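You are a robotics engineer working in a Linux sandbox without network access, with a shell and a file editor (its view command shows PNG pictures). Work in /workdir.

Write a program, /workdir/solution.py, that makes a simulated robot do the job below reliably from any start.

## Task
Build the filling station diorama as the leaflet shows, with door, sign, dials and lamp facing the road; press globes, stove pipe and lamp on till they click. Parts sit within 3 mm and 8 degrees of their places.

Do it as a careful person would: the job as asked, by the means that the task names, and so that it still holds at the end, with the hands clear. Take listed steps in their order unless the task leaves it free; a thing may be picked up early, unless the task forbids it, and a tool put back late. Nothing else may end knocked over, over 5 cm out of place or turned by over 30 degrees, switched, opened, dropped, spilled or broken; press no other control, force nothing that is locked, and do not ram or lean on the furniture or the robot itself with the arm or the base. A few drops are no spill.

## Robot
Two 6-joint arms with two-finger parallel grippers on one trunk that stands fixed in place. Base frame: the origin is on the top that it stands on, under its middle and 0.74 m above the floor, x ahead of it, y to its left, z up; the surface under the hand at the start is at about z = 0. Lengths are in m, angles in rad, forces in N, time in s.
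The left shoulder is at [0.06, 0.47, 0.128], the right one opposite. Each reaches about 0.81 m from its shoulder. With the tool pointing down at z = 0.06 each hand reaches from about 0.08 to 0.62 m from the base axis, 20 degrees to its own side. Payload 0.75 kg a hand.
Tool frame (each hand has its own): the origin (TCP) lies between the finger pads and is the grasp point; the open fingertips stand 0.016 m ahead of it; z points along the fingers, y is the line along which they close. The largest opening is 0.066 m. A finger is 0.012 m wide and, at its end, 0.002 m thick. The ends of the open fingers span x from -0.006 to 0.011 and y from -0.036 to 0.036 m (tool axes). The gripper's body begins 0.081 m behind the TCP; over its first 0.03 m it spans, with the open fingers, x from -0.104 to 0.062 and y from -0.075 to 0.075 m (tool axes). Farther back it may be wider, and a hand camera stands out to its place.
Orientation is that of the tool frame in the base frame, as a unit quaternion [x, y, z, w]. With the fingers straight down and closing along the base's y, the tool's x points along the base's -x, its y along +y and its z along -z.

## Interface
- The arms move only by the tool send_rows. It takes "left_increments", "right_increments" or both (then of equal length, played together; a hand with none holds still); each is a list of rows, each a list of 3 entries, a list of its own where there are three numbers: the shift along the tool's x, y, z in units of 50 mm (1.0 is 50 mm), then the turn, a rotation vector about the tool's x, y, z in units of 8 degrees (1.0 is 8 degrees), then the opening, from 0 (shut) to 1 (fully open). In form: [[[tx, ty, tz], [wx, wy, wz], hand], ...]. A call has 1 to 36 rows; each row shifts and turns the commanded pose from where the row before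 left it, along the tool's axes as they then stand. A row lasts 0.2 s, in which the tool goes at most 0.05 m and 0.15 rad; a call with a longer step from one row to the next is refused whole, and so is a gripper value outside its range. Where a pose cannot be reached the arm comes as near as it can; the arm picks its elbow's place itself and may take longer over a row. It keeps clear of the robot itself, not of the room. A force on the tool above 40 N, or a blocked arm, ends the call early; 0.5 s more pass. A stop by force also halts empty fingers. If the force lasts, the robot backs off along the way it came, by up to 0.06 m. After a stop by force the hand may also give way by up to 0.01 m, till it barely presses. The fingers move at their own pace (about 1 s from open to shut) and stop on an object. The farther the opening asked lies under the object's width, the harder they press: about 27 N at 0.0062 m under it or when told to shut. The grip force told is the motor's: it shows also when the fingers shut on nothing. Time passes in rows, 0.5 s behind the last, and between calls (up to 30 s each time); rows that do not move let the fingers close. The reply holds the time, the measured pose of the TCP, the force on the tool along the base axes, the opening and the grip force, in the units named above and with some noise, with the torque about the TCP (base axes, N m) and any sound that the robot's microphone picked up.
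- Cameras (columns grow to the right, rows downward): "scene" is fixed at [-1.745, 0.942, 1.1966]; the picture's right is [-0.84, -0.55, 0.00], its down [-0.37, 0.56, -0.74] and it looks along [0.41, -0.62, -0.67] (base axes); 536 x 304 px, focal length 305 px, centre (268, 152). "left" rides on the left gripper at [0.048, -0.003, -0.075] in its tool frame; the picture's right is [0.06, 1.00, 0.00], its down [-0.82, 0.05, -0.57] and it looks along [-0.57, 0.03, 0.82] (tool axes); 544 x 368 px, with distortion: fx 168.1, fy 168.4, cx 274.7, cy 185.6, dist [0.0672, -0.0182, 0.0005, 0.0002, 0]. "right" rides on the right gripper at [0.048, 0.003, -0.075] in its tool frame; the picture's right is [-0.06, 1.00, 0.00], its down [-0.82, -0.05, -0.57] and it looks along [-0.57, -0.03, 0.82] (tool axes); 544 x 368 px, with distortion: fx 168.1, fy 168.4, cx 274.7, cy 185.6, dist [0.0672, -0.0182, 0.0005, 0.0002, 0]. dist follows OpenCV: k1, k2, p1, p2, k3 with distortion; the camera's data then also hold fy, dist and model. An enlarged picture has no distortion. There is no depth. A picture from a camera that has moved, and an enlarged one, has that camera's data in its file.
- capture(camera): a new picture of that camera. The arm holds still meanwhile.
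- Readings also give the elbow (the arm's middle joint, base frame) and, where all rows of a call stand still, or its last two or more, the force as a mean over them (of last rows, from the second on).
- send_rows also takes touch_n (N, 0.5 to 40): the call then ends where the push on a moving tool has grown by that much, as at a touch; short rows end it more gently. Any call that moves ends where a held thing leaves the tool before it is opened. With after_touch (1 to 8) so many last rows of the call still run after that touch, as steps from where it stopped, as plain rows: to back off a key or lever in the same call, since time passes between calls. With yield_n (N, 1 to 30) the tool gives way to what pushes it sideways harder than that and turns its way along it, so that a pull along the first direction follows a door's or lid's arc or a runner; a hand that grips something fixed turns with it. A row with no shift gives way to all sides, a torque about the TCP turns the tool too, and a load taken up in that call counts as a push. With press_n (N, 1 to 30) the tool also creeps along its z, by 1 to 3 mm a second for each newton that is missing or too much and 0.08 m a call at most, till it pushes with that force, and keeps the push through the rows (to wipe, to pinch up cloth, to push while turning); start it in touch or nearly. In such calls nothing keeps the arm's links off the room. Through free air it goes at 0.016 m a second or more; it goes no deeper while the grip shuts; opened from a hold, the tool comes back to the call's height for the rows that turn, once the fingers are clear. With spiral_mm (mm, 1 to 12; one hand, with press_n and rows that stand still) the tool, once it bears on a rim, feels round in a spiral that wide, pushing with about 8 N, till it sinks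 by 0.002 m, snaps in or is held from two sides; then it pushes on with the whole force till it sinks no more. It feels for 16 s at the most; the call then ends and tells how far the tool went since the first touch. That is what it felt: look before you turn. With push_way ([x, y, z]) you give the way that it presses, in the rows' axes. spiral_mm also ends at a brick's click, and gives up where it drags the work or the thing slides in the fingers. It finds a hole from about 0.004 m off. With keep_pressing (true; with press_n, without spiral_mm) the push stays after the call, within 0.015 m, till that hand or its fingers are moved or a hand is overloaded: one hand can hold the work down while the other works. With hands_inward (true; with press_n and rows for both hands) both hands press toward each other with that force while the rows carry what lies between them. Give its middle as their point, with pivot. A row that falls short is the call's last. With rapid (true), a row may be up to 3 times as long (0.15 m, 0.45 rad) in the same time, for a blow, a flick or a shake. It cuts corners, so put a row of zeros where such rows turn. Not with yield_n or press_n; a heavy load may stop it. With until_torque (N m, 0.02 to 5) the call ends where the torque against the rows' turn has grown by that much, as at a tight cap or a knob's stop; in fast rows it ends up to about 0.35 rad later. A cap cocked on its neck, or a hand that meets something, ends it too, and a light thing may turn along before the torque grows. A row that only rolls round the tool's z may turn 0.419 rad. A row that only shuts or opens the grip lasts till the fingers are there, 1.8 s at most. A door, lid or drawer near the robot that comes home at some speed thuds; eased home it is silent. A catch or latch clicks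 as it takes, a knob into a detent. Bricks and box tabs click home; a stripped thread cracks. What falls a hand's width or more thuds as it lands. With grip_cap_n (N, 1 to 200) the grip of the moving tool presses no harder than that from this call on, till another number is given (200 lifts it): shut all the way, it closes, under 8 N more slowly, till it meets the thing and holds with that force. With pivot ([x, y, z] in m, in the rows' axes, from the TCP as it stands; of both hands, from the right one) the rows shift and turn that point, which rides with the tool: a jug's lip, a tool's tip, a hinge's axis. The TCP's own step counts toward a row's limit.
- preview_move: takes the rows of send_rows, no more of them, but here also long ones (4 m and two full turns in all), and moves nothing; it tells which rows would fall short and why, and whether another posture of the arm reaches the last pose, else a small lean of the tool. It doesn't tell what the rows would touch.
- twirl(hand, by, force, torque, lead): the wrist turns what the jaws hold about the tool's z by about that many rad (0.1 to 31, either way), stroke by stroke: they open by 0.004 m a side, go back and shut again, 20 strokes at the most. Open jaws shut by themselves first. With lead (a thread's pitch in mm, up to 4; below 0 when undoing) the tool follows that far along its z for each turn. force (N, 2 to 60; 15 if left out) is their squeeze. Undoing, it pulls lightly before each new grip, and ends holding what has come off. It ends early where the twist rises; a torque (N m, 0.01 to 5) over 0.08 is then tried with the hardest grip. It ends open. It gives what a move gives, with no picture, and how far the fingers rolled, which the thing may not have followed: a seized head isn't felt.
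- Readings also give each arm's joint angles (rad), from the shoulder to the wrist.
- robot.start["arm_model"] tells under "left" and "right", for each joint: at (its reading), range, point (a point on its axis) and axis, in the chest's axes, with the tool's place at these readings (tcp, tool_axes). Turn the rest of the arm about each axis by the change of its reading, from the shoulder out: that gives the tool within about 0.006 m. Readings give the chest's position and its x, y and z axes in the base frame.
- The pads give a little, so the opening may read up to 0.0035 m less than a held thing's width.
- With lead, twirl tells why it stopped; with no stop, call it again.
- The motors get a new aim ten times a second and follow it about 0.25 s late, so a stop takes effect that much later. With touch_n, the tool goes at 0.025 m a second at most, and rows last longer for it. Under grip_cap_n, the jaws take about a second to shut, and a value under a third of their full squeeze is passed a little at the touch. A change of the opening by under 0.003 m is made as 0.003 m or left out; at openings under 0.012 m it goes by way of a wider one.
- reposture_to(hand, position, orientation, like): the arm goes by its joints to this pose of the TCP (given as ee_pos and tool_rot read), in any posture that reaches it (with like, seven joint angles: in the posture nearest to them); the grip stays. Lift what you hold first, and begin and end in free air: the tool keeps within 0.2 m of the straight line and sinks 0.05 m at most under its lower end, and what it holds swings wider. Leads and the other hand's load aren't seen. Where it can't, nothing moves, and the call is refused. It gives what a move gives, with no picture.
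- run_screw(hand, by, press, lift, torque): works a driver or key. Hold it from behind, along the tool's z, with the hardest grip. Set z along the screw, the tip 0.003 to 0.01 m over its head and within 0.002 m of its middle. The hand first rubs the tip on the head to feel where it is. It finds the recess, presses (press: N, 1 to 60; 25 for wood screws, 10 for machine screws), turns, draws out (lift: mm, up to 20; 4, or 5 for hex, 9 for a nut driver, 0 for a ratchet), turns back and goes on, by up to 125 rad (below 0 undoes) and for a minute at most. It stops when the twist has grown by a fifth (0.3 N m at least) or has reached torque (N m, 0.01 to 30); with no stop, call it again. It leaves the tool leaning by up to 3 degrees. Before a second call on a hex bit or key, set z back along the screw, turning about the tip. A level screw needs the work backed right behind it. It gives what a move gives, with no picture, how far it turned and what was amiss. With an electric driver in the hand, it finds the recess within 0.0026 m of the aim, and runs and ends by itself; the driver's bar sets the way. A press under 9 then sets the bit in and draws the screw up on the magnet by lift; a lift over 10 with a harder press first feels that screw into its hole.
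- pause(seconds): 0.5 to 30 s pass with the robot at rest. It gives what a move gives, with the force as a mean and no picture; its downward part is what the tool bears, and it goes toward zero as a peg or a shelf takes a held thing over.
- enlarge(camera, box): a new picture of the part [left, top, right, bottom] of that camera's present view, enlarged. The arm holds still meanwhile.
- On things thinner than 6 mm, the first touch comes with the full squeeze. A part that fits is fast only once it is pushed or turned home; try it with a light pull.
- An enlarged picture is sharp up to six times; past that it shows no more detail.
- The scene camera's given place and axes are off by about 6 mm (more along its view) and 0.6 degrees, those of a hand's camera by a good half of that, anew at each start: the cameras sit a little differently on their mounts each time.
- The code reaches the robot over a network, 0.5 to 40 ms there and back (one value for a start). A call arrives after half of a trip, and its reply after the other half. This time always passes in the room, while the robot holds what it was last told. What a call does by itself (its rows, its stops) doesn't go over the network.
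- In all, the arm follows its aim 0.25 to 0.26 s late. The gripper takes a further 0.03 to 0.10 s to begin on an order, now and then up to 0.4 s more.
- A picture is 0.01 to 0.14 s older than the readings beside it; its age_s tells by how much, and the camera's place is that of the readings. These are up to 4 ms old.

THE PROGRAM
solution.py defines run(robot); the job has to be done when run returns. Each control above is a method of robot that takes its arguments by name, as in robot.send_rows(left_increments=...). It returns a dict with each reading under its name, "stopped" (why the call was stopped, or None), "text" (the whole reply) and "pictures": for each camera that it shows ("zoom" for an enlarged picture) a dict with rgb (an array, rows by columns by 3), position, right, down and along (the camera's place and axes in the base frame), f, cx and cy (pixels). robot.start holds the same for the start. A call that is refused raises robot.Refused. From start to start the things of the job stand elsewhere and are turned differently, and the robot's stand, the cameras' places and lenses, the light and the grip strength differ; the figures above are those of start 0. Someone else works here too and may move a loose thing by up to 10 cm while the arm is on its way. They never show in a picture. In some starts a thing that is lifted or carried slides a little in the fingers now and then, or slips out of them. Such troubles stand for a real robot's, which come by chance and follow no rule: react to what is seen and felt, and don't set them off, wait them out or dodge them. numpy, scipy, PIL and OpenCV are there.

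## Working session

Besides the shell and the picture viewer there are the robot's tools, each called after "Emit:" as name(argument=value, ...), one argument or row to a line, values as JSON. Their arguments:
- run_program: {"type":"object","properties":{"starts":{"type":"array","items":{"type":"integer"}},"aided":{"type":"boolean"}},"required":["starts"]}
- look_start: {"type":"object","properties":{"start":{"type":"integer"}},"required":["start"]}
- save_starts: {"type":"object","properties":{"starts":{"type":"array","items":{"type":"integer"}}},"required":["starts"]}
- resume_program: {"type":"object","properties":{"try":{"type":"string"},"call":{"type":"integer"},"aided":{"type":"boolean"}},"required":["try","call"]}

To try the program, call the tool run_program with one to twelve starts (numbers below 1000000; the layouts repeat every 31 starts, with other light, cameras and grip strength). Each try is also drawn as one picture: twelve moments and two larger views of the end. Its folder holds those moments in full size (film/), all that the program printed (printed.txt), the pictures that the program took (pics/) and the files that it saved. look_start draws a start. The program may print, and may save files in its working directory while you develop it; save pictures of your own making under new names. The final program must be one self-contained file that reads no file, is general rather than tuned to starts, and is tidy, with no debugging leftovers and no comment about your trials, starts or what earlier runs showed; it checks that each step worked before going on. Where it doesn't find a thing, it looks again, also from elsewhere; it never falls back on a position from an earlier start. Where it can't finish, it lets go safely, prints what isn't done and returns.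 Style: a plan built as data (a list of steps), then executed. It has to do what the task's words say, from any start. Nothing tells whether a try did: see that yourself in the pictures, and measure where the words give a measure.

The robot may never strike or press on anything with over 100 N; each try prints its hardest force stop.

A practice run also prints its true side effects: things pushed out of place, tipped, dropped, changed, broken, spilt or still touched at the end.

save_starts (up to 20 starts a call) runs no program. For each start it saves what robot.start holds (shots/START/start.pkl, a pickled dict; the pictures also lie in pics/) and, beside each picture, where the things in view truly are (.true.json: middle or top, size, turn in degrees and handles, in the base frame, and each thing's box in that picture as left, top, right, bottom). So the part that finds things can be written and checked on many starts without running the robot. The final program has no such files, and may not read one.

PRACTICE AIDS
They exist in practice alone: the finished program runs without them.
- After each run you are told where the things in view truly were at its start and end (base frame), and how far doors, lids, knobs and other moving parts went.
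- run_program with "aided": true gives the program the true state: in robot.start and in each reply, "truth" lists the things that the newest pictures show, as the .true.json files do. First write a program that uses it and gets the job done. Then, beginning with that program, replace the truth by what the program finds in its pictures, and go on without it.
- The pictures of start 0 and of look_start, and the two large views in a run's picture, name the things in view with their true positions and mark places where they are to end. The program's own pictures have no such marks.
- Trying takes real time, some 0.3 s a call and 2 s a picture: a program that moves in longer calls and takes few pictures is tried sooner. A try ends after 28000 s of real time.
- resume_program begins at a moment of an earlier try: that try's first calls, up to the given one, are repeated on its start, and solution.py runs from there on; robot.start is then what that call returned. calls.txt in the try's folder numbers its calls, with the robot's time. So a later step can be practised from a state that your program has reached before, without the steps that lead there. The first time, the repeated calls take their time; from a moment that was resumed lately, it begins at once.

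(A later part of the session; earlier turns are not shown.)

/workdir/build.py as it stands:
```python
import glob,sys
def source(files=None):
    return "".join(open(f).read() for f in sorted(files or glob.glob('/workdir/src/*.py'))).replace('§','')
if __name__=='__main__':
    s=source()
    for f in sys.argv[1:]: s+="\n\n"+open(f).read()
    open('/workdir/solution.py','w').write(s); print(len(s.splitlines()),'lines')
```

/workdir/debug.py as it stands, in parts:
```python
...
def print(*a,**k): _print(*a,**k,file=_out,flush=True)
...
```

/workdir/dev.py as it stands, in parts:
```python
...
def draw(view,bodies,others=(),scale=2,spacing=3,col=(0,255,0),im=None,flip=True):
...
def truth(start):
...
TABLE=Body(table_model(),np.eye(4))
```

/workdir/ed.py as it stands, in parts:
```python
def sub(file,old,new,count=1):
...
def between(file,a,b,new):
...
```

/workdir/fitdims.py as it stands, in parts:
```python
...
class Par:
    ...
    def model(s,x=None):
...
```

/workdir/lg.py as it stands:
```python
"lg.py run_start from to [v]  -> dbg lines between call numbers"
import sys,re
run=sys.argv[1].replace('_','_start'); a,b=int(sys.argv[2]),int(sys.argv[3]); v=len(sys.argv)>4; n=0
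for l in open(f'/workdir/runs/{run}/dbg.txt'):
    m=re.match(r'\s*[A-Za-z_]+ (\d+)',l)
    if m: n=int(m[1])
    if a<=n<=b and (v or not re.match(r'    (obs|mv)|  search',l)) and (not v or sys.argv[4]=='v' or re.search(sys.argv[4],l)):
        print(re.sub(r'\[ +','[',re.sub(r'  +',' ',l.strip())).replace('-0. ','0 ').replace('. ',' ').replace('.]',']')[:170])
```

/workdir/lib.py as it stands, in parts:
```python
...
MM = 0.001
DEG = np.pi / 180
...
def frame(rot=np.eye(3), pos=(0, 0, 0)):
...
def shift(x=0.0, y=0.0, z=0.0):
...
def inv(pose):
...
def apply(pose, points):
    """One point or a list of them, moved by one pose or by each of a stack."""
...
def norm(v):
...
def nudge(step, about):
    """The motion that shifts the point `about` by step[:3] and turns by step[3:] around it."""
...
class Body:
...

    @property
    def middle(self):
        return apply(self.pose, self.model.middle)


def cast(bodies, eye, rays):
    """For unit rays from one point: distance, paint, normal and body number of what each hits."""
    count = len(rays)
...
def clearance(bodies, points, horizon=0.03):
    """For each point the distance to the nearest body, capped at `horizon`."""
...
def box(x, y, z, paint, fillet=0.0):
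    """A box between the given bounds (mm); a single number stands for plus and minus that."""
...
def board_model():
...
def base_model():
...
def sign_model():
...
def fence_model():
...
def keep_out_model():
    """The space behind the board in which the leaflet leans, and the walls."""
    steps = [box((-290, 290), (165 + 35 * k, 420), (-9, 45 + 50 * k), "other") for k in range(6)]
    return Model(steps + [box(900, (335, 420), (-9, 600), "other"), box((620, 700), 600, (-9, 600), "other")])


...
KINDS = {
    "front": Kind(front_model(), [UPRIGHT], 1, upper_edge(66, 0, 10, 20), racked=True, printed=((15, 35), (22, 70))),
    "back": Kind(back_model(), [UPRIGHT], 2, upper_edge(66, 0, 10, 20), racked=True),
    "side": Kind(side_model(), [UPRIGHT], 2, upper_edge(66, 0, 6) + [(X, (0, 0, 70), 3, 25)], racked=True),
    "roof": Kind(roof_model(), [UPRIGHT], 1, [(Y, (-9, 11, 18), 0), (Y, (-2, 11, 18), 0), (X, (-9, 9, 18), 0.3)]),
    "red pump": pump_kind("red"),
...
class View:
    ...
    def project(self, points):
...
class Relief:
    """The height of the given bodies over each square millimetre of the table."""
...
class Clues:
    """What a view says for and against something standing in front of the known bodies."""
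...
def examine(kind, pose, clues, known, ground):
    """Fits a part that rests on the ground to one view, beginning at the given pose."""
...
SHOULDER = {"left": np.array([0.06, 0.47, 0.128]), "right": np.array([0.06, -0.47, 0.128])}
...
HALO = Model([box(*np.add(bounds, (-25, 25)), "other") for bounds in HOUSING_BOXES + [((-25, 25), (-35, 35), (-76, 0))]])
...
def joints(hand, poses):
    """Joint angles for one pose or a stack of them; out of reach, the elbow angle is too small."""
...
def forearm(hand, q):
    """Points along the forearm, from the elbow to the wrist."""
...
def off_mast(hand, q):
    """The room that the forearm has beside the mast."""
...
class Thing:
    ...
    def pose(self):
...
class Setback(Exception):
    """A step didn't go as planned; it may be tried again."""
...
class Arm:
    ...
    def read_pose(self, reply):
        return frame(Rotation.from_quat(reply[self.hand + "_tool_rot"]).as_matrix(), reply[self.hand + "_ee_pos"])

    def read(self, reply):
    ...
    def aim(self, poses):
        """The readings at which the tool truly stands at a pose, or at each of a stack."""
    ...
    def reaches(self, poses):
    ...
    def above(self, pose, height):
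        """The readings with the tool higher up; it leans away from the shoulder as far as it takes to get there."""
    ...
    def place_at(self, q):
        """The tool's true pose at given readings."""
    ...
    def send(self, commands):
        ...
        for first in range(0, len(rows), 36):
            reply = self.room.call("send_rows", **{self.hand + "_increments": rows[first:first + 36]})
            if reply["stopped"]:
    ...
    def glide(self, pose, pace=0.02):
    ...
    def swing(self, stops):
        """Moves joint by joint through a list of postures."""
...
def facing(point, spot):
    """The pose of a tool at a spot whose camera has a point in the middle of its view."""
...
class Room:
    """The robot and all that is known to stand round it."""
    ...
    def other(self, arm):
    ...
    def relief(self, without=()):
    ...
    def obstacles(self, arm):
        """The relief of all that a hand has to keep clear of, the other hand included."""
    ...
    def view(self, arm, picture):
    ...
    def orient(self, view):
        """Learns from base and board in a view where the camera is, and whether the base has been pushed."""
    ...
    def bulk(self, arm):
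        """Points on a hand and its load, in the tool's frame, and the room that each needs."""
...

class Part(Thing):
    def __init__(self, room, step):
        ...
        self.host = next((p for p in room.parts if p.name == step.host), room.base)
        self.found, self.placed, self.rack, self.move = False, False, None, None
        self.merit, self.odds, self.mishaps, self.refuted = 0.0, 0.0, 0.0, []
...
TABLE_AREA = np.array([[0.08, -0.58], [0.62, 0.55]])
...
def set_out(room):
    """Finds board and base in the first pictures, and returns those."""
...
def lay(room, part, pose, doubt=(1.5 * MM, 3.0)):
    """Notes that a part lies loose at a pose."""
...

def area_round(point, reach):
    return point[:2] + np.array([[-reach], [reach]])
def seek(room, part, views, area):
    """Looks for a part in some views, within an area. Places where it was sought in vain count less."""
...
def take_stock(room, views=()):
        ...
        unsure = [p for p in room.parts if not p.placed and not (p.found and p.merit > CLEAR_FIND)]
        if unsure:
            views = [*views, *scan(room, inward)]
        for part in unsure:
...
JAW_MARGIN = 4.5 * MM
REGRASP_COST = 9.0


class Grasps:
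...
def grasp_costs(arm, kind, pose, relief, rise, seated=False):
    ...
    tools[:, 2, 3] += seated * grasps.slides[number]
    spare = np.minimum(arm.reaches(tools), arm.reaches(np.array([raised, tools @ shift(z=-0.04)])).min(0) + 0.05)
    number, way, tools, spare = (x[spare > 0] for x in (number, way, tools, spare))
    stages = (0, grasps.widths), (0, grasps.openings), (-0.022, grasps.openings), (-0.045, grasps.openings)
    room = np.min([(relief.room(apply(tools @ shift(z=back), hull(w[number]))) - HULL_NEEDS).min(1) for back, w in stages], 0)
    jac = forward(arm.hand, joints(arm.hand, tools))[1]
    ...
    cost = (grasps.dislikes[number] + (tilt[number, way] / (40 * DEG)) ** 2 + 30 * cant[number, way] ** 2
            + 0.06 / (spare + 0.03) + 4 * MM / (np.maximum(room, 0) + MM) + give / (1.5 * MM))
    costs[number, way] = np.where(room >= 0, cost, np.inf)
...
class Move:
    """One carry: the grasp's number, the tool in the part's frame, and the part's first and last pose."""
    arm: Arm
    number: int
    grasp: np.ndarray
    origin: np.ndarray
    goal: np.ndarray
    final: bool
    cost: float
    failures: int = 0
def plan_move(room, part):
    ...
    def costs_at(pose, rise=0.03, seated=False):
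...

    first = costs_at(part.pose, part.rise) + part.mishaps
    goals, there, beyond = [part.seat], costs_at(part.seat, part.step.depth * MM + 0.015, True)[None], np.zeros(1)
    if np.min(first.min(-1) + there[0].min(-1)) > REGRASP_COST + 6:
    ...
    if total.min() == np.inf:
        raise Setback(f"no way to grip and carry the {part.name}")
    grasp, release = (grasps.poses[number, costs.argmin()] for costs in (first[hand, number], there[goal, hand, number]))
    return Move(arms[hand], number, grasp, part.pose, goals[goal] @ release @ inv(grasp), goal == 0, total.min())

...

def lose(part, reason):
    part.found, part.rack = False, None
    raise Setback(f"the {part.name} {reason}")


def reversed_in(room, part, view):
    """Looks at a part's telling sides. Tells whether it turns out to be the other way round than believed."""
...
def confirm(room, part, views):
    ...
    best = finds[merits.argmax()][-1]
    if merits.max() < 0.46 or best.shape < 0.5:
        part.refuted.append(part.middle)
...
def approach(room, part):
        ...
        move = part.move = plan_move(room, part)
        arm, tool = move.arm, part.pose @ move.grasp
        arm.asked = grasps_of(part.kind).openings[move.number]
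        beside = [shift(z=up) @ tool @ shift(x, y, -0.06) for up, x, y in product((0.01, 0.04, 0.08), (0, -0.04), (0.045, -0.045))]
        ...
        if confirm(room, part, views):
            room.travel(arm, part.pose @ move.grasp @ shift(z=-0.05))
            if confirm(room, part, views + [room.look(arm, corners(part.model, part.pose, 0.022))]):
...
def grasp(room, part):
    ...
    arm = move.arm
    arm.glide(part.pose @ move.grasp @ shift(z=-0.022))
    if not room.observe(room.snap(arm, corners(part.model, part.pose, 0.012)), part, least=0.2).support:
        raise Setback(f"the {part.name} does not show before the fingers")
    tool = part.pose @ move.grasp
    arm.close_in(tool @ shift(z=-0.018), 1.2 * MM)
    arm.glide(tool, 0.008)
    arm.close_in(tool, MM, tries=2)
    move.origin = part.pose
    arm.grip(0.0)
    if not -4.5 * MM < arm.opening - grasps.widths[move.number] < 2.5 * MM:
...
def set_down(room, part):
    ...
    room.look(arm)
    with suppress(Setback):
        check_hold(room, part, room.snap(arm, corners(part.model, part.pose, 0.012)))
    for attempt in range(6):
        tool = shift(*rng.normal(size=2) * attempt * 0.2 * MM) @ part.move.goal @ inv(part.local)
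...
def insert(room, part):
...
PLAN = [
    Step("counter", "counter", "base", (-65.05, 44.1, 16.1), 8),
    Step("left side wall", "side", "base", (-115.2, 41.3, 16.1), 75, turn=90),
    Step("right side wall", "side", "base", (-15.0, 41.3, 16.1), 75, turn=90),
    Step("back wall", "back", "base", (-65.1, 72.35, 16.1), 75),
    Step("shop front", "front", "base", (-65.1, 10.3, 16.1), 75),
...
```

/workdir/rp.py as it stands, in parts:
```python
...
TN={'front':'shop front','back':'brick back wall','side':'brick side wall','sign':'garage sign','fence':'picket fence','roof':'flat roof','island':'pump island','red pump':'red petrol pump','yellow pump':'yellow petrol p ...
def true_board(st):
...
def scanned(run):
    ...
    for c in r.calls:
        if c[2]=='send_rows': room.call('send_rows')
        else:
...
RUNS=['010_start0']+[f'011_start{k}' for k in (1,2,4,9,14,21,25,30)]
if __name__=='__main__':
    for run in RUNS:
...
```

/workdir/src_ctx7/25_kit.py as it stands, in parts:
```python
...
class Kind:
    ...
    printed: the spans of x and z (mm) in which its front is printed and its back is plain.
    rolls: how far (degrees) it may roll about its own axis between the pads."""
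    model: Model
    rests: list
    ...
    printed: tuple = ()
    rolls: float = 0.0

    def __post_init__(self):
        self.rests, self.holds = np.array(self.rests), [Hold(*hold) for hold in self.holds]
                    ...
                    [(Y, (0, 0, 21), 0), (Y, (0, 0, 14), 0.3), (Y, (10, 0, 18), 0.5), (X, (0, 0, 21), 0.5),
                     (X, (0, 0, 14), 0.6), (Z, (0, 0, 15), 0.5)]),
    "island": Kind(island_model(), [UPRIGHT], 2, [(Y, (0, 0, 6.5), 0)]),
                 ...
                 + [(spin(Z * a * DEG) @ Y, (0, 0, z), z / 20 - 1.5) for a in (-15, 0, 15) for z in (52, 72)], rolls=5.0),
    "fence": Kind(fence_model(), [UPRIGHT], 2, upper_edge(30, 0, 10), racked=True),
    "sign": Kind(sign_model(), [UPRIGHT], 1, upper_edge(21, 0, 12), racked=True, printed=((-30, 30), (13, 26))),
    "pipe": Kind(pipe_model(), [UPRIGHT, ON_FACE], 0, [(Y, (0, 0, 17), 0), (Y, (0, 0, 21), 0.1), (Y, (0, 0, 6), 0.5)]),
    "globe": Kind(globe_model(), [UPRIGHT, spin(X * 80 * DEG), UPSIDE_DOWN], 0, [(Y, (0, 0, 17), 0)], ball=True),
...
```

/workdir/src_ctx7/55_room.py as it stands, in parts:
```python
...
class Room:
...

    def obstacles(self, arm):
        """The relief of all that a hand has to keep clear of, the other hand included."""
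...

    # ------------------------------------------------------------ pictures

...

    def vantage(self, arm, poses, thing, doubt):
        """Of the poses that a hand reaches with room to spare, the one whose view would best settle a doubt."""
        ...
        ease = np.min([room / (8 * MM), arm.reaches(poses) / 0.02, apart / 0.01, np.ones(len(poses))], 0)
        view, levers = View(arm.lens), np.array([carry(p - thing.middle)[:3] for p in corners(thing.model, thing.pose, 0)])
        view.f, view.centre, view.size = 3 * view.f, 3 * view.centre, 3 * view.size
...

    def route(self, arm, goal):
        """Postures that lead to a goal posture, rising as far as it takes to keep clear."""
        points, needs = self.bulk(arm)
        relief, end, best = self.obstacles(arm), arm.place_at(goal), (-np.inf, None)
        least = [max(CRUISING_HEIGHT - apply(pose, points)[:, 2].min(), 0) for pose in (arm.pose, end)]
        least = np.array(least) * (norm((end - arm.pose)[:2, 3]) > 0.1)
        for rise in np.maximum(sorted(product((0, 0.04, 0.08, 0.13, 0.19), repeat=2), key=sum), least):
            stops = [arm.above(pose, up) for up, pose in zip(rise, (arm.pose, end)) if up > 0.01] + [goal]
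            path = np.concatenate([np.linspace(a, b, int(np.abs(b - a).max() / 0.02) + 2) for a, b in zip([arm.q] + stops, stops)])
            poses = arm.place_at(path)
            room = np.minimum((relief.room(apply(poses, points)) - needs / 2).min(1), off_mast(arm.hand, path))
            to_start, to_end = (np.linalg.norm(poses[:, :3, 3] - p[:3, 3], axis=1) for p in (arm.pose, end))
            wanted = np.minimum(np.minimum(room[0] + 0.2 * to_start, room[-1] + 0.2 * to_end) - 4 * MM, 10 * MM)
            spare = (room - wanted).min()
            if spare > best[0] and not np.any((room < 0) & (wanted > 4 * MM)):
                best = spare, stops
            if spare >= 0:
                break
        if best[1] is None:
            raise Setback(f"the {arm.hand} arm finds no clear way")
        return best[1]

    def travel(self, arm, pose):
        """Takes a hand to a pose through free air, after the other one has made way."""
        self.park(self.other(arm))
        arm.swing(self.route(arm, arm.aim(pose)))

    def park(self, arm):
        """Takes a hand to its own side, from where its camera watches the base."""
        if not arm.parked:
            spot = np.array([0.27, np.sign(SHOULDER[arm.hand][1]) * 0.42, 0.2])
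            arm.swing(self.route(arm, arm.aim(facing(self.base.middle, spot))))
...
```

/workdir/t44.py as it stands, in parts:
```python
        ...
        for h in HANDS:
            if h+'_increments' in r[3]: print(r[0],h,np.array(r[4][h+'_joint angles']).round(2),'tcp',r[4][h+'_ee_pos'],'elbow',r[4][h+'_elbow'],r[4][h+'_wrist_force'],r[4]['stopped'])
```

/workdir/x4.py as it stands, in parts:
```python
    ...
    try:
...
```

View /workdir/v/a.png

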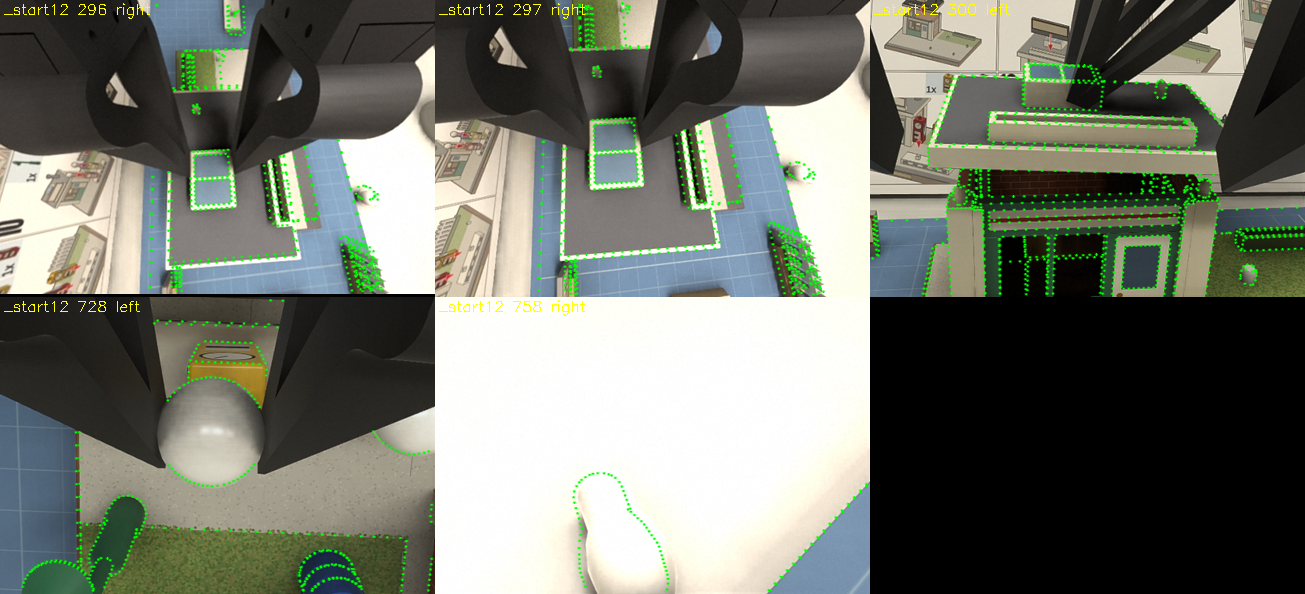

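```bash
cd /workdir && cat > t48.py <<'E'
from rp import *
run=sys.argv[1].replace('_','_start'); a,b=int(sys.argv[2]),int(sys.argv[3])
for x in records(run):
    if x[0]>b: break
    if x[0]<a: continue
    if x[1]=='call' and x[2]=='send_rows':
        h=list(x[3])[0].split('_')[0]; r=x[4]; q=np.array(r[h+'_joint angles'])
        print(x[0],h,len(x[3][h+'_increments']),'pos',np.array(r[h+'_ee_pos'])*1e3,'q',q[[0,1,3,4,5,6]].round(2),'mast %.0f'%(off_mast(h,joints(h,frame(Rotation.from_quat(r[h+'_tool_rot']).as_matrix(),r[h+'_ee_pos'])))*1e3),r['stopped'],re.findall(r'(?:short|reach)[^\n]{0,80}',r['text'])[:1])
    if x[1]=='view' and len(sys.argv)>4: print('   view',x[2],x[3],x[9],'arm',(x[5][:3,3]*1e3).round(1))
E
timeout 100 python t48.py 018_12 293 301 v; timeout 100 python t48.py 018_12 726 742
```

```text
293 right 6 pos [ 471.3 -266.    65.9] q [0.27 0.34 1.74 0.57 0.95 1.56] mast 408 None []
   view 294 right roof arm [ 458.6 -272.8   59.7]
295 right 17 pos [423.1  54.1 157.9] q [0.86 0.96 0.34 0.33 1.49 2.49] mast 281 None []
   view 296 right base arm [428.5  43.8 148.1]
   view 296 right board arm [428.5  43.8 148.1]
   view 297 right base arm [428.5  43.8 147.6]
   view 297 right board arm [428.   44.3 145.5]
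   view 297 right roof arm [428.   44.3 145.5]
298 left 36 pos [301.1  79.3 205.7] q [ 1.25  0.16  1.57 -0.61  1.22  1.25] mast 135 None []
299 left 2 pos [297.   87.7 176.8] q [ 1.25  0.15  1.67 -0.62  1.14  1.31] mast 137 None []
   view 300 left base arm [290.8  75.  179.4]
   view 300 left board arm [290.8  75.  179.4]
   view 300 left roof arm [290.8  75.  179.4]
301 left 36 pos [262.5 417.  202.5] q [-0.4  -0.53  2.31  0.69  1.54 -1.82] mast 362 None []
726 left 29 pos [325.9 -80.7 140.1] q [ 1.34  0.92  0.58 -0.75  1.51 -1.83] mast 95 None []
729 right 13 pos [ 362.3 -207.7  243.7] q [ 0.52  0.03  1.54  0.4   1.44 -1.34] mast 368 None []
731 left 4 pos [327.8 -79.2 117.8] q [ 1.33  1.    0.46 -0.69  1.58 -1.84] mast 102 None []
734 left 3 pos [327.5 -78.4 128.3] q [ 1.33  1.03  0.38 -0.69  1.63 -1.89] mast 102 None []
735 right 13 pos [ 285.4 -419.9  207.5] q [-0.4  -0.51  2.3   0.75  1.46 -1.83] mast 363 None []
736 left 1 pos [327.7 -75.5 135.1] q [ 1.32  1.06  0.28 -0.68  1.7  -1.94] mast 104 None []
739 right 13 pos [ 370.1 -205.5  189.7] q [ 0.39  0.05  1.8   0.73  1.23 -1.64] mast 388 None []
741 right 12 pos [ 286.2 -419.2  208.5] q [-0.4  -0.52  2.3   0.75  1.46 -1.83] mast 363 None []
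742 left 31 pos [200.1 109.2  48.2] q [ 1.05  0.69  1.32  0.3   1.83 -2.68] mast 214 None []
```

```bash
cd /workdir && cat > t49.py <<'E'
from rv import *
ims=[];lab=[]
for v in views('018_start12',{2,6,20,24}).values():
    B=[Body(keep_out_model(),v.things['board'])]
    im=draw(v,[Body(board_model(),v.things['board'])],[TABLE],1.1,6,flip=False)
    for s in B[0].model.solids[:3]:
        P=apply(B[0].pose,s.edges[:,:2].reshape(-1,3)).reshape(-1,2,3)
        for a,b in P:
            q=np.linspace(a,b,60); p,d=v.project(q)
            for (u,w),dd in zip(p*1.1,d):
                if dd>.03 and abs(u)<2000 and abs(w)<2000: cv2.circle(im,(int(u),int(w)),1,(0,0,255),-1)
    ims.append(im[::-1,::-1].copy()); lab.append(str(v.n))
sheet(ims,lab,'v/a.png',2,1)
E
timeout 100 python t48.py 018_12 1 32 | cut -c1-50 | tr '\n' ';' ; timeout 100 python - <<'E'
import sys; sys.path.insert(0,'/workdir')
from rv import *
print([(x[0],x[2][:3],x[3].get('camera','')[:1]) for x in records('018_start12') if x[1]=='call' and x[0]<38 and x[2]=='capture'])
E
```

```text
1 right 25 pos [ 281.1 -415.8  211.4] q [-0.4  -0.;2 left 7 pos [420.7 266.2 194.1] q [ 0.53  0.15  1;6 left 3 pos [468.8 266.6 189.1] q [ 0.52  0.19  1;10 left 5 pos [340.6 264.6 187.9] q [ 0.62 -0.01  ;14 left 7 pos [186.1 261.1 189. ] q [ 1.02 -0.35  ;18 left 27 pos [257.5 418.1 199.8] q [-0.41 -0.56 ;20 right 23 pos [ 432.5 -272.6  194.1] q [0.48 0.1;24 right 3 pos [ 479.6 -274.1  194.4] q [ 0.46  0.;28 right 6 pos [ 349.1 -271.4  190.3] q [ 0.56 -0.;32 right 7 pos [ 186.4 -272.9  190.1] q [ 0.93 -0.;[(3, 'cap', 'l'), (7, 'cap', 'l'), (11, 'cap', 'l'), (15, 'cap', 'l'), (19, 'cap', 'l'), (21, 'cap', 'r'), (25, 'cap', 'r'), (29, 'cap', 'r'), (33, 'cap', 'r'), (37, 'cap', 'r')]
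```

```bash
cd /workdir && sed -i 's/{2,6,20,24}/{7,25}/' t49.py && timeout 100 python t49.py
```

```text
(no output)
```

View /workdir/v/a.png

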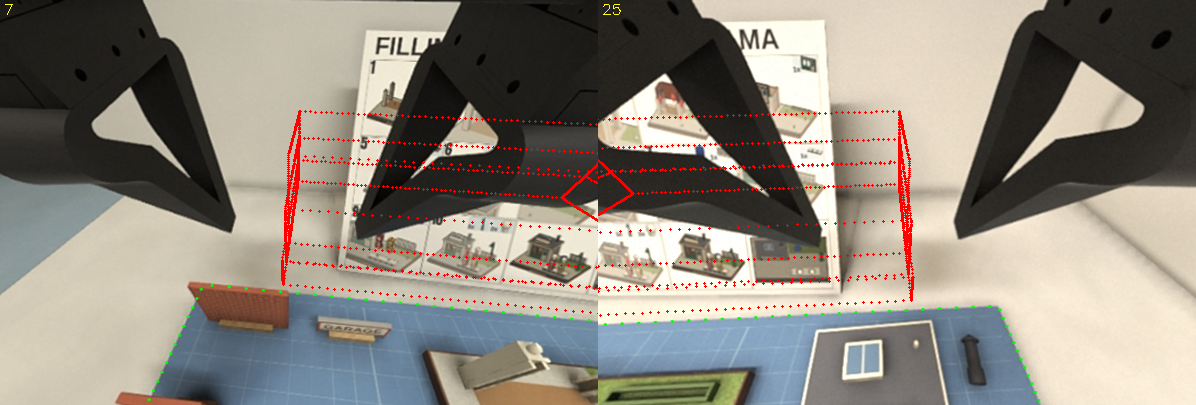

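```bash
cd /workdir && cat > t49.py <<'E'
from rv import *
ims=[];lab=[]
for run,ns in (('018_start12',(7,25)),('018_start5',(7,25))):
  for v in views(run,set(ns)).values():
    Bd=v.things['board']
    im=draw(v,[Body(board_model(),Bd)],[TABLE],.9,6,flip=False)
    for x in(-225,225):
      for a,b in (((x,172,-9),(x,290,280)),((x,172,-9),(-x,172,-9))):
            q=apply(Bd,np.linspace(a,b,40)*MM); p,d=v.project(q)
            for (u,w),dd in zip(p*.9,d):
                if dd>.03 and abs(u)<2000 and abs(w)<2000: cv2.circle(im,(int(u),int(w)),1,(0,0,255),-1)
    ims.append(im[::-1,::-1][:280].copy()); lab.append(str(v.n))
sheet(ims,lab,'v/a.png',2,1)
E
timeout 100 python t49.py
```

```text
(no output)
```

View /workdir/v/a.png

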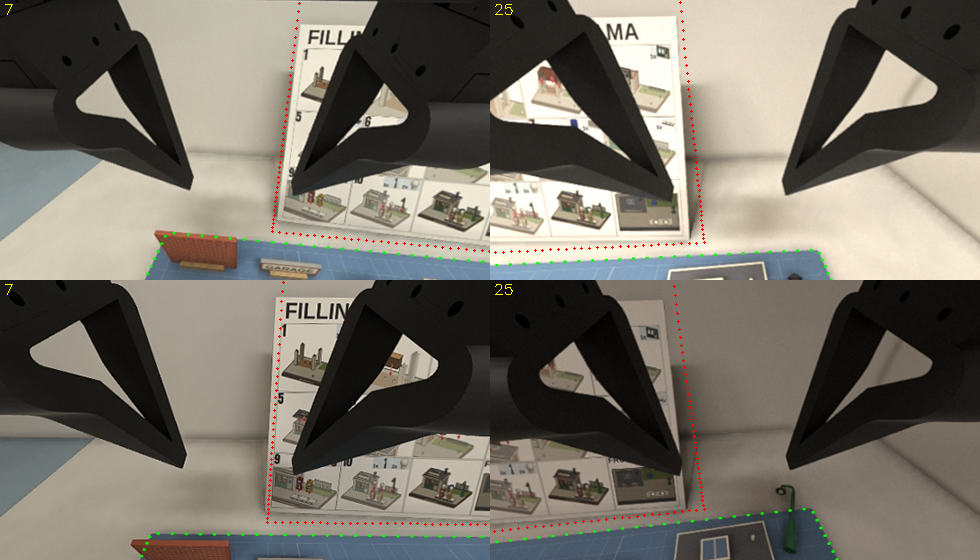

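```bash
cd /workdir && cat > t50.py <<'E'
from st import *
room=state(sys.argv[1],int(sys.argv[2])); arm=room.arms[sys.argv[3]]
spot=np.array([0.27, np.sign(SHOULDER[arm.hand][1]) * 0.42, 0.2]); goal=arm.aim(facing(room.base.middle,spot))
print('q',arm.q,'mast',off_mast(arm.hand,arm.q),'pos',arm.pose[:3,3],room.other(arm).pose[:3,3])
points,needs=room.bulk(arm); R1=room.relief(); R2=room.obstacles(arm); end=arm.place_at(goal)
for up in (0,.04,.08,.13,.19):
    stops=[arm.above(arm.pose,up),goal]
    path=np.concatenate([np.linspace(a,b,int(np.abs(b-a).max()/.02)+2) for a,b in zip([arm.q]+stops,stops)]); P=apply(arm.place_at(path),points)
    c=clearance([Body(HALO,room.other(arm).pose)],P.reshape(-1,3)).reshape(len(P),-1).min(1)
    print(up,'room %.0f'%((R1.room(P)-needs/2).min()*1e3),'halo2.5d %.0f'%((R2.room(P)-needs/2).min()*1e3),'halo3d %.0f'%(c.min()*1e3),'mast %.0f'%(off_mast(arm.hand,path).min()*1e3))
E
ls runs/018_start0/ck | tr '\n' ' '; timeout 100 python t50.py 018_5 307 left;  timeout 100 python t50.py 018_0 733 left; python lg.py 018_0 690 740 | grep -E 'stand_by|STEP|plan|Setb' | uniq | cut -c1-110| head -20
```

```text
109.pkl 138.pkl 171.pkl 197.pkl 227.pkl 262.pkl 296.pkl 332.pkl 665.pkl 697.pkl 701.pkl 733.pkl 748.pkl 778.pkl 818.pkl q [-1.4283  0.3865  1.2787  0.6047  1.2703 -1.3511] mast 0.0565711666667294 pos [ 0.243  -0.0211  0.1922] [ 0.3785 -0.0402  0.168 ]
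0 room 12 halo2.5d -5 halo3d -44 mast 57
0.04 room 12 halo2.5d -5 halo3d -26 mast 57
0.08 room 12 halo2.5d -5 halo3d -12 mast 57
0.13 room 12 halo2.5d -5 halo3d -12 mast 57
0.19 room 12 halo2.5d -3 halo3d -12 mast 52
q [-1.4666  0.4436  1.4521  0.6557  0.939  -1.2489] mast 0.03868654513305321 pos [ 0.2196 -0.0508  0.1201] [ 0.3316 -0.1049  0.0849]
0 room 12 halo2.5d -5 halo3d -18 mast 39
0.04 room 12 halo2.5d -5 halo3d -22 mast 38
0.08 room 12 halo2.5d -5 halo3d -16 mast 38
0.13 room 12 halo2.5d -2 halo3d -15 mast 38
0.19 room 12 halo2.5d -2 halo3d -5 mast 37
STEP 697 t968 cpu 134 fence
Setback: no way to grip and carry the fence.
STEP 701 t988 cpu 137 pump island
plan 701 t988 pump island right 7.1 tilt 6 az -55 cam up > tilt 6 az -91 cam up final [0 0 6] w30 d12
stand_by 719 t1017 left az 150 out 127 up 54
STEP 733 t1030 cpu 143 red pump
plan 733 t1030 red pump right 24.3 tilt 16 az -177 cam up > tilt 18 az -60 cam up station [0 0 44] w24 d12
Setback: the left arm finds no clear way.
plan 735 t1045 red pump right 24.5 tilt 16 az -177 cam lo > tilt 18 az -60 cam lo station [0 0 44] w24 d12
Setback: the left arm finds no clear way.
plan 737 t1059 red pump right 26.8 tilt 16 az -177 cam up > tilt 18 az -60 cam up station [0 0 44] w24 d12
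Setback: the left arm finds no clear way.
plan 739 t1072 red pump right 27.0 tilt 16 az -177 cam lo > tilt 18 az -60 cam lo station [0 0 44] w24 d12
Setback: the left arm finds no clear way.
```

```bash
cd /workdir && python - <<'E'
from ed import *
sub('20','steps = [box((-290, 290), (165 + 35 * k, 420), (-9, 45 + 50 * k), "other") for k in range(6)]','steps = [box(232, (170 + 30 * k, 420), (-9, 45 + 50 * k), "other") for k in range(6)]')
s=open('src/25_kit.py').read()
f='''    "fence": Kind(fence_model(), [UPRIGHT], 2, upper_edge(30, 0, 10), racked=True),\n'''
g='''    "sign": Kind(sign_model(), [UPRIGHT], 1, upper_edge(21, 0, 12), racked=True, printed=((-30, 30), (13, 26))),\n'''
sub('25',f+g,g.replace('(13, 26))),','(13, 26)), twin="fence"),')+f)
sub('25','''between the pads."""''','''between the pads.
    twin: the kind of part that may be taken for it from afar."""''')
sub('25','''    rolls: float = 0.0
''','''    rolls: float = 0.0
    twin: str = ""
''')
sub('25','''(X, (0, 0, 14), 0.6), (Z, (0, 0, 15), 0.5)]),''','''(X, (0, 0, 14), 0.6), (X, (0, 0, 28), 1.5), (Z, (0, 0, 15), 0.5)]),''')
sub('58','''        self.found, self.placed''','''        self.found, self.placed''')
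# route
between('55','    def obstacles(self, arm):','    # ------------------------------------------------------------ pictures','')
between('55','    def vantage(self, arm, poses, thing, doubt):','        view, levers = View','''    def elbowroom(self, arm, postures, relief):
        """For each posture the room that an arm has beyond its needs: beside the relief, the mast and the other arm."""
        (points, needs), other = self.bulk(arm), self.other(arm)
        points = apply(arm.place_at(postures), points)
        by_hand = clearance([Body(HALO, other.pose)], points.reshape(-1, 3)).reshape(len(postures), -1)
        limbs = forearm(arm.hand, postures)[:, :, None] - forearm(other.hand, other.q)
        return np.min([(np.minimum(relief.room(points), by_hand) - needs / 2).min(1), off_mast(arm.hand, postures),
                       np.linalg.norm(limbs, axis=3).min((1, 2)) - 0.11], 0)

    def vantage(self, arm, poses, thing, doubt):
        """Of the poses that a hand reaches with room to spare, the one whose view would best settle a doubt."""
        poses, other, body = np.array(poses), self.other(arm), Body(thing.model, thing.pose)
        ease = np.minimum(np.minimum(self.elbowroom(arm, arm.aim(poses), self.relief()) / 0.011, arm.reaches(poses) / 0.02), 1)
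''')
between('55','    def route(self, arm, goal):','    def park(self, arm):','''    def route(self, arm, goal):
        """Postures that lead to a goal posture, rising and swerving to the arm's own side as far as it takes."""
        relief, ends, best = self.relief(), (arm.pose, arm.place_at(goal)), (-np.inf, None)
        far, side = norm((ends[0] - ends[1])[:2, 3]) > 0.1, np.sign(SHOULDER[arm.hand][1])
        least = [far * (CRUISING_HEIGHT - apply(pose, self.bulk(arm)[0])[:, 2].min()) for pose in ends]
        for detour in sorted(product(product((0, 0.12), (0, 0.04, 0.08, 0.13, 0.19)), repeat=2), key=np.sum):
            stops = [arm.above(shift(y=side * aside) @ pose, max(up, low))
                     for (aside, up), low, pose in zip(detour, least, ends) if max(aside, up, low) > 0.01] + [goal]
            path = np.concatenate([np.linspace(a, b, int(np.abs(b - a).max() / 0.02) + 2) for a, b in zip([arm.q] + stops, stops)])
            room = self.elbowroom(arm, path, relief)
            to_start, to_end = (np.linalg.norm(arm.place_at(path)[:, :3, 3] - p[:3, 3], axis=1) for p in ends)
            wanted = np.minimum(np.minimum(room[0] + 0.2 * to_start, room[-1] + 0.2 * to_end) - 4 * MM, 10 * MM)
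            spare = (room - wanted).min()
            if spare > best[0] and not np.any((room < 0) & (wanted > 4 * MM)):
                best = spare, stops
            if spare >= 0:
                break
        if best[1] is None:
            raise Setback(f"the {arm.hand} arm finds no clear way")
        return best[1]

    def travel(self, arm, pose):
        """Takes a hand to a pose through free air, after the other one has made way."""
        try:
            self.park(self.other(arm))
        except Setback:
            self.park(arm)
            self.park(self.other(arm))
        arm.swing(self.route(arm, arm.aim(pose)))

''')
sub('55','''            arm.swing(self.route(arm, arm.aim(pose)))
''','''            with suppress(Setback):
                arm.swing(self.route(arm, arm.aim(pose)))
''')
E
grep -n "obstacles" src/*.py; cat ed.py; tail -12 src/55_room.py
```

```text
def sub(file,old,new,count=1):
    p='/workdir/src/'+file if not file.startswith('/') else file
    import glob; p=glob.glob(p+'*')[0] if not p.endswith('.py') else p
    s=open(p).read(); assert s.count(old)>=1,(file,old[:60]); assert count!=1 or s.count(old)==1,('many',file,old[:60]); open(p,'w').write(s.replace(old,new))
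def between(file,a,b,new):
    import glob; p=glob.glob('/workdir/src/'+file+'*')[0]; s=open(p).read(); i=s.index(a); j=len(s) if b is None else s.index(b,i+1); open(p,'w').write(s[:i]+new+s[j:])
                arm.grip(WIDEST)
            arm.parked = True

    def stand_by(self, arm, thing, doubt):
        """Brings a free hand to where it best sees what the other one holds."""
        side = np.sign(SHOULDER[arm.hand][1])
        poses = [facing(thing.middle, thing.middle + [out * np.cos(angle), side * out * np.sin(angle), up])
                 for angle, out, up in product(np.array([75, 105, 130, 150, 170]) * DEG, (0.13, 0.17, 0.23), (0.05, 0.1, 0.15))]
        pose = self.vantage(arm, [arm.pose] + poses, thing, doubt)
        if norm(pose - arm.pose) > 0:
            with suppress(Setback):
                arm.swing(self.route(arm, arm.aim(pose)))
```

```bash
cd /workdir && python - <<'E'
from ed import *
sub('65','''    spare = np.minimum(arm.reaches(tools), arm.reaches(np.array([raised, tools @ shift(z=-0.04)])).min(0) + 0.05)
    number, way, tools, spare = (x[spare > 0] for x in (number, way, tools, spare))
''','''    spare = np.minimum(arm.reaches(tools), arm.reaches(np.array([raised, tools @ shift(z=-0.04)])).min(0) + 0.05)
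    number, way, tools, raised, spare = (x[spare > 0] for x in (number, way, tools, raised, spare))
    stretch = np.maximum(EASY_ELBOW - np.minimum(arm.aim(tools), arm.aim(raised))[:, 2], 0)
''')
sub('65','''+ 4 * MM / (np.maximum(room, 0) + MM) + give / (1.5 * MM))''','''+ (stretch / 0.25) ** 2 + 4 * MM / (np.maximum(room, 0) + MM) + give / (1.5 * MM))''')
sub('65','''REGRASP_COST = 9.0
''','''REGRASP_COST = 9.0
EASY_ELBOW = 0.9
''')
sub('65','''    """One carry: the grasp's number, the tool in the part's frame, and the part's first and last pose."""
    arm: Arm
    number: int
    grasp: np.ndarray
''','''    """One carry: the grasp's number, the tool in the part's frame, and the part's first and last pose.

    In a tight spot the fingers go in askew, and turn the part by `skew` as they shut."""
    arm: Arm
    number: int
    grasp: np.ndarray
    skew: np.ndarray
''')
sub('65','''    first = costs_at(part.pose, part.rise) + part.mishaps
''','''    for angle in (0, 6, -6, 12, -12):
        skew = nudge(np.r_[0, 0, 0, angle * DEG * part.pose[2, :3]], part.centre)
        first = costs_at(part.pose @ skew, part.rise) + part.mishaps
        if first.min() < np.inf or kind.racked or part.parent is part.host:
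            break
''')
sub('65','''        raise Setback(f"no way to grip and carry the {part.name}")''','''        lose(part, "cannot be gripped and carried as it seems to lie")''')
sub('65','''Move(arms[hand], number, grasp, part.pose,''','''Move(arms[hand], number, grasp, skew, part.pose,''')
sub('70','''def lose(part, reason):
    part.found, part.rack = False, None
    raise Setback(f"the {part.name} {reason}")


''','')
sub('58','''class Part(Thing):''','''def lose(part, reason):
    part.found, part.rack = False, None
    raise Setback(f"the {part.name} {reason}")


class Part(Thing):''')
sub('58','''    @property
    def seat(self):''','''    @property
    def grip(self):
        """The tool's pose for the grasp that was chosen."""
        return self.pose @ self.move.skew @ self.move.grasp

    @property
    def seat(self):''')
sub('70','''        arm, tool = move.arm, part.pose @ move.grasp
''','''        arm, tool = move.arm, part.grip
''')
sub('70','room.travel(arm, part.pose @ move.grasp @ shift(z=-0.05))','room.travel(arm, part.grip @ shift(z=-0.05))')
sub('70','arm.glide(part.pose @ move.grasp @ shift(z=-0.022))','arm.glide(part.grip @ shift(z=-0.022))')
sub('70','''    tool = part.pose @ move.grasp
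''','''    tool = part.grip
''')
sub('70','''    move.origin = part.pose
''','''    move.origin = part.pose @ move.skew
''')
sub('70','''    if merits.max() < 0.46 or''','''    for twin in twins(room, part):
        as_twin = [examine(twin.kind.in_rack, best.pose, c, known, ground) for c in clues]
        if np.mean([f.merit for f in as_twin]) > merits.max():
            lay(room, twin, as_twin[-1].pose)
            twin.merit = as_twin[-1].merit
            lose(part, f"was confused with the {twin.name}")
    if merits.max() < 0.46 or''')
sub('60','''def area_round(point, reach):''','''def twins(room, part):
    return [p for p in room.parts if p.step.kind == part.kind.twin and not p.placed]


def area_round(point, reach):''')
sub('60','''        if unsure:
''','''        unsure += [twin for p in unsure for twin in twins(room, p) if twin not in unsure]
        if unsure:
''')
E
python build.py debug.py x4.py
cat > t33.py <<'E'
"offline stock-taking on logged scans: t33.py run run ..."
from rp import *
def scan_room(run):
    R=[]
    for x in records(run):
        if x[0]>45: break
        R.append(x)
    class r: start=R[0][2]; Refused=Exception
    room=Room(r)
    for s in PLAN: room.parts.append(Part(room,s))
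    V=set_out(room); C=[x for x in R if x[1]=='call']; parks=0
    for c,nx in zip(C,C[1:]):
        if c[2]=='send_rows':
            for a in room.arms.values(): a.read(c[4])
        else:
            arm=room.arms[c[3]['camera']]; v=room.view(arm,list(c[4]['pictures'].values())[0]); room.orient(v); v.n=c[0]
            park=c[2]=='capture' and nx[2]!='enlarge'; parks+=park
            if c[2]!='capture' or park: V.append(v)
            if parks==2: break
    return room,V
def report(room,st):
    W=true_board(st)@inv(room.board.pose); out=[]
    for p in room.parts:
        tr=[x for x in truth(st%31) if x['name']==TN[p.step.kind]]
        if not p.found: out.append(p.name+' NOT FOUND'); continue
        e=min([norm(apply(W,p.middle)-x['centre']) for x in tr] or [-.001])*1000
        if e>5 or e<0 or p.merit<.5: out.append(f'{p.name} {e:.0f} m{p.merit:.2f}')
    return out
def once(room,V,only=None):
    for p in sorted(room.parts,key=lambda p:list(KINDS).index(p.step.kind)):
        if not only or p.step.kind in only: seek(room,p,V,TABLE_AREA)
if __name__=='__main__':
  for run in sys.argv[1:]:
    run=run.replace('_','_start'); t=time.time(); room,V=scan_room(run); t1=time.time()-t; once(room,V)
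    print(run,len(V),report(room,int(run.split('start')[1])),'%.0f %.0fs'%(t1,time.time()-t),flush=True)
E
cat > t51.py <<'E'
"twin test in close views: run:calls"
from rv import *
for a in sys.argv[1:]:
    run,calls=a.split(':'); run=run.replace('_','_start')
    for v in views(run,set(eval('['+calls+']'))).values():
        known=[TABLE,Body(board_model(),v.things['board']),Body(base_model(),v.things['base'])]; G=Relief(known[1:]); c=Clues(v,known)
        print(a[:7],v.n,' '.join('%s %.2f'%(k,examine(KINDS[k].in_rack,v.things['sign'],c,known,G).merit) for k in('sign','fence')))
E
for s in 5 9 12; do grep -E 'confirm.* sign' runs/018_start$s/dbg.txt | awk '{printf "%s,",$2}'; echo; done; for s in 0 1 9 30; do grep -E 'confirm.* sign' runs/016_start$s/dbg.txt | head -4| awk '{printf "%s,",$2}'; echo; done
```

```text
2604 lines
320,322,
291,293,
401,403,
414,416,456,458,
475,477,

1199,1201,
```

```bash
cd /workdir && (timeout 560 python -u t33.py 018_0 018_5 018_12 016_0 016_1 016_30 > /tmp/a.txt 2>&1 & (timeout 200 python t51.py 018_0:338,341,344,347,351,353,462,464 018_5:320,322 018_9:291,293 018_12:401,403 016_0:414,416 016_1:475,477 | tr '\n' '|'; timeout 200 python -u t20.py "[29,6,12]" ) > /tmp/b.txt 2>&1; wait); cat /tmp/a.txt /tmp/b.txt
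```

```text
018_start0 20 ['shop front 1 m0.40'] 6 49s
018_start5 20 [] 4 45s
018_start12 20 ['shop front 0 m0.43'] 5 46s
016_start0 20 ['shop front 1 m0.42'] 4 42s
016_start1 20 ['shop front 1 m0.44', "yellow pump's globe 457 m0.51"] 3 38s
016_start30 20 ['red pump -1 m0.70', 'yellow pump -1 m0.83', "red pump's globe -1 m1.25", "yellow pump's globe -1 m0.61"] 3 35s
018_0:3 338 sign 0.39 fence 0.56|018_0:3 341 sign 0.60 fence 0.85|018_0:3 344 sign 0.42 fence 0.76|018_0:3 347 sign 0.66 fence 0.86|018_0:3 351 sign 0.38 fence 0.63|018_0:3 353 sign 0.66 fence 0.67|018_0:3 462 sign 0.45 fence 0.45|018_0:3 464 sign 0.73 fence 0.75|018_5:3 320 sign 0.62 fence 0.39|018_5:3 322 sign 0.69 fence 0.64|018_9:2 291 sign 0.57 fence 0.50|018_9:2 293 sign 0.73 fence 0.74|018_12: 401 sign 0.62 fence 0.39|018_12: 403 sign 0.64 fence 0.62|016_0:4 414 sign 0.61 fence 0.41|016_0:4 416 sign 0.63 fence 0.59|016_1:4 475 sign 0.59 fence 0.45|016_1:4 477 sign 0.61 fence 0.57|29 count l21.4 l4.3|yello r20.9 r3.6|lamp r24.9 r3.6
6 count l20.2 l4.3|stove r26.6 r9.0|yello r19.1 r3.6|red p l12.1
```

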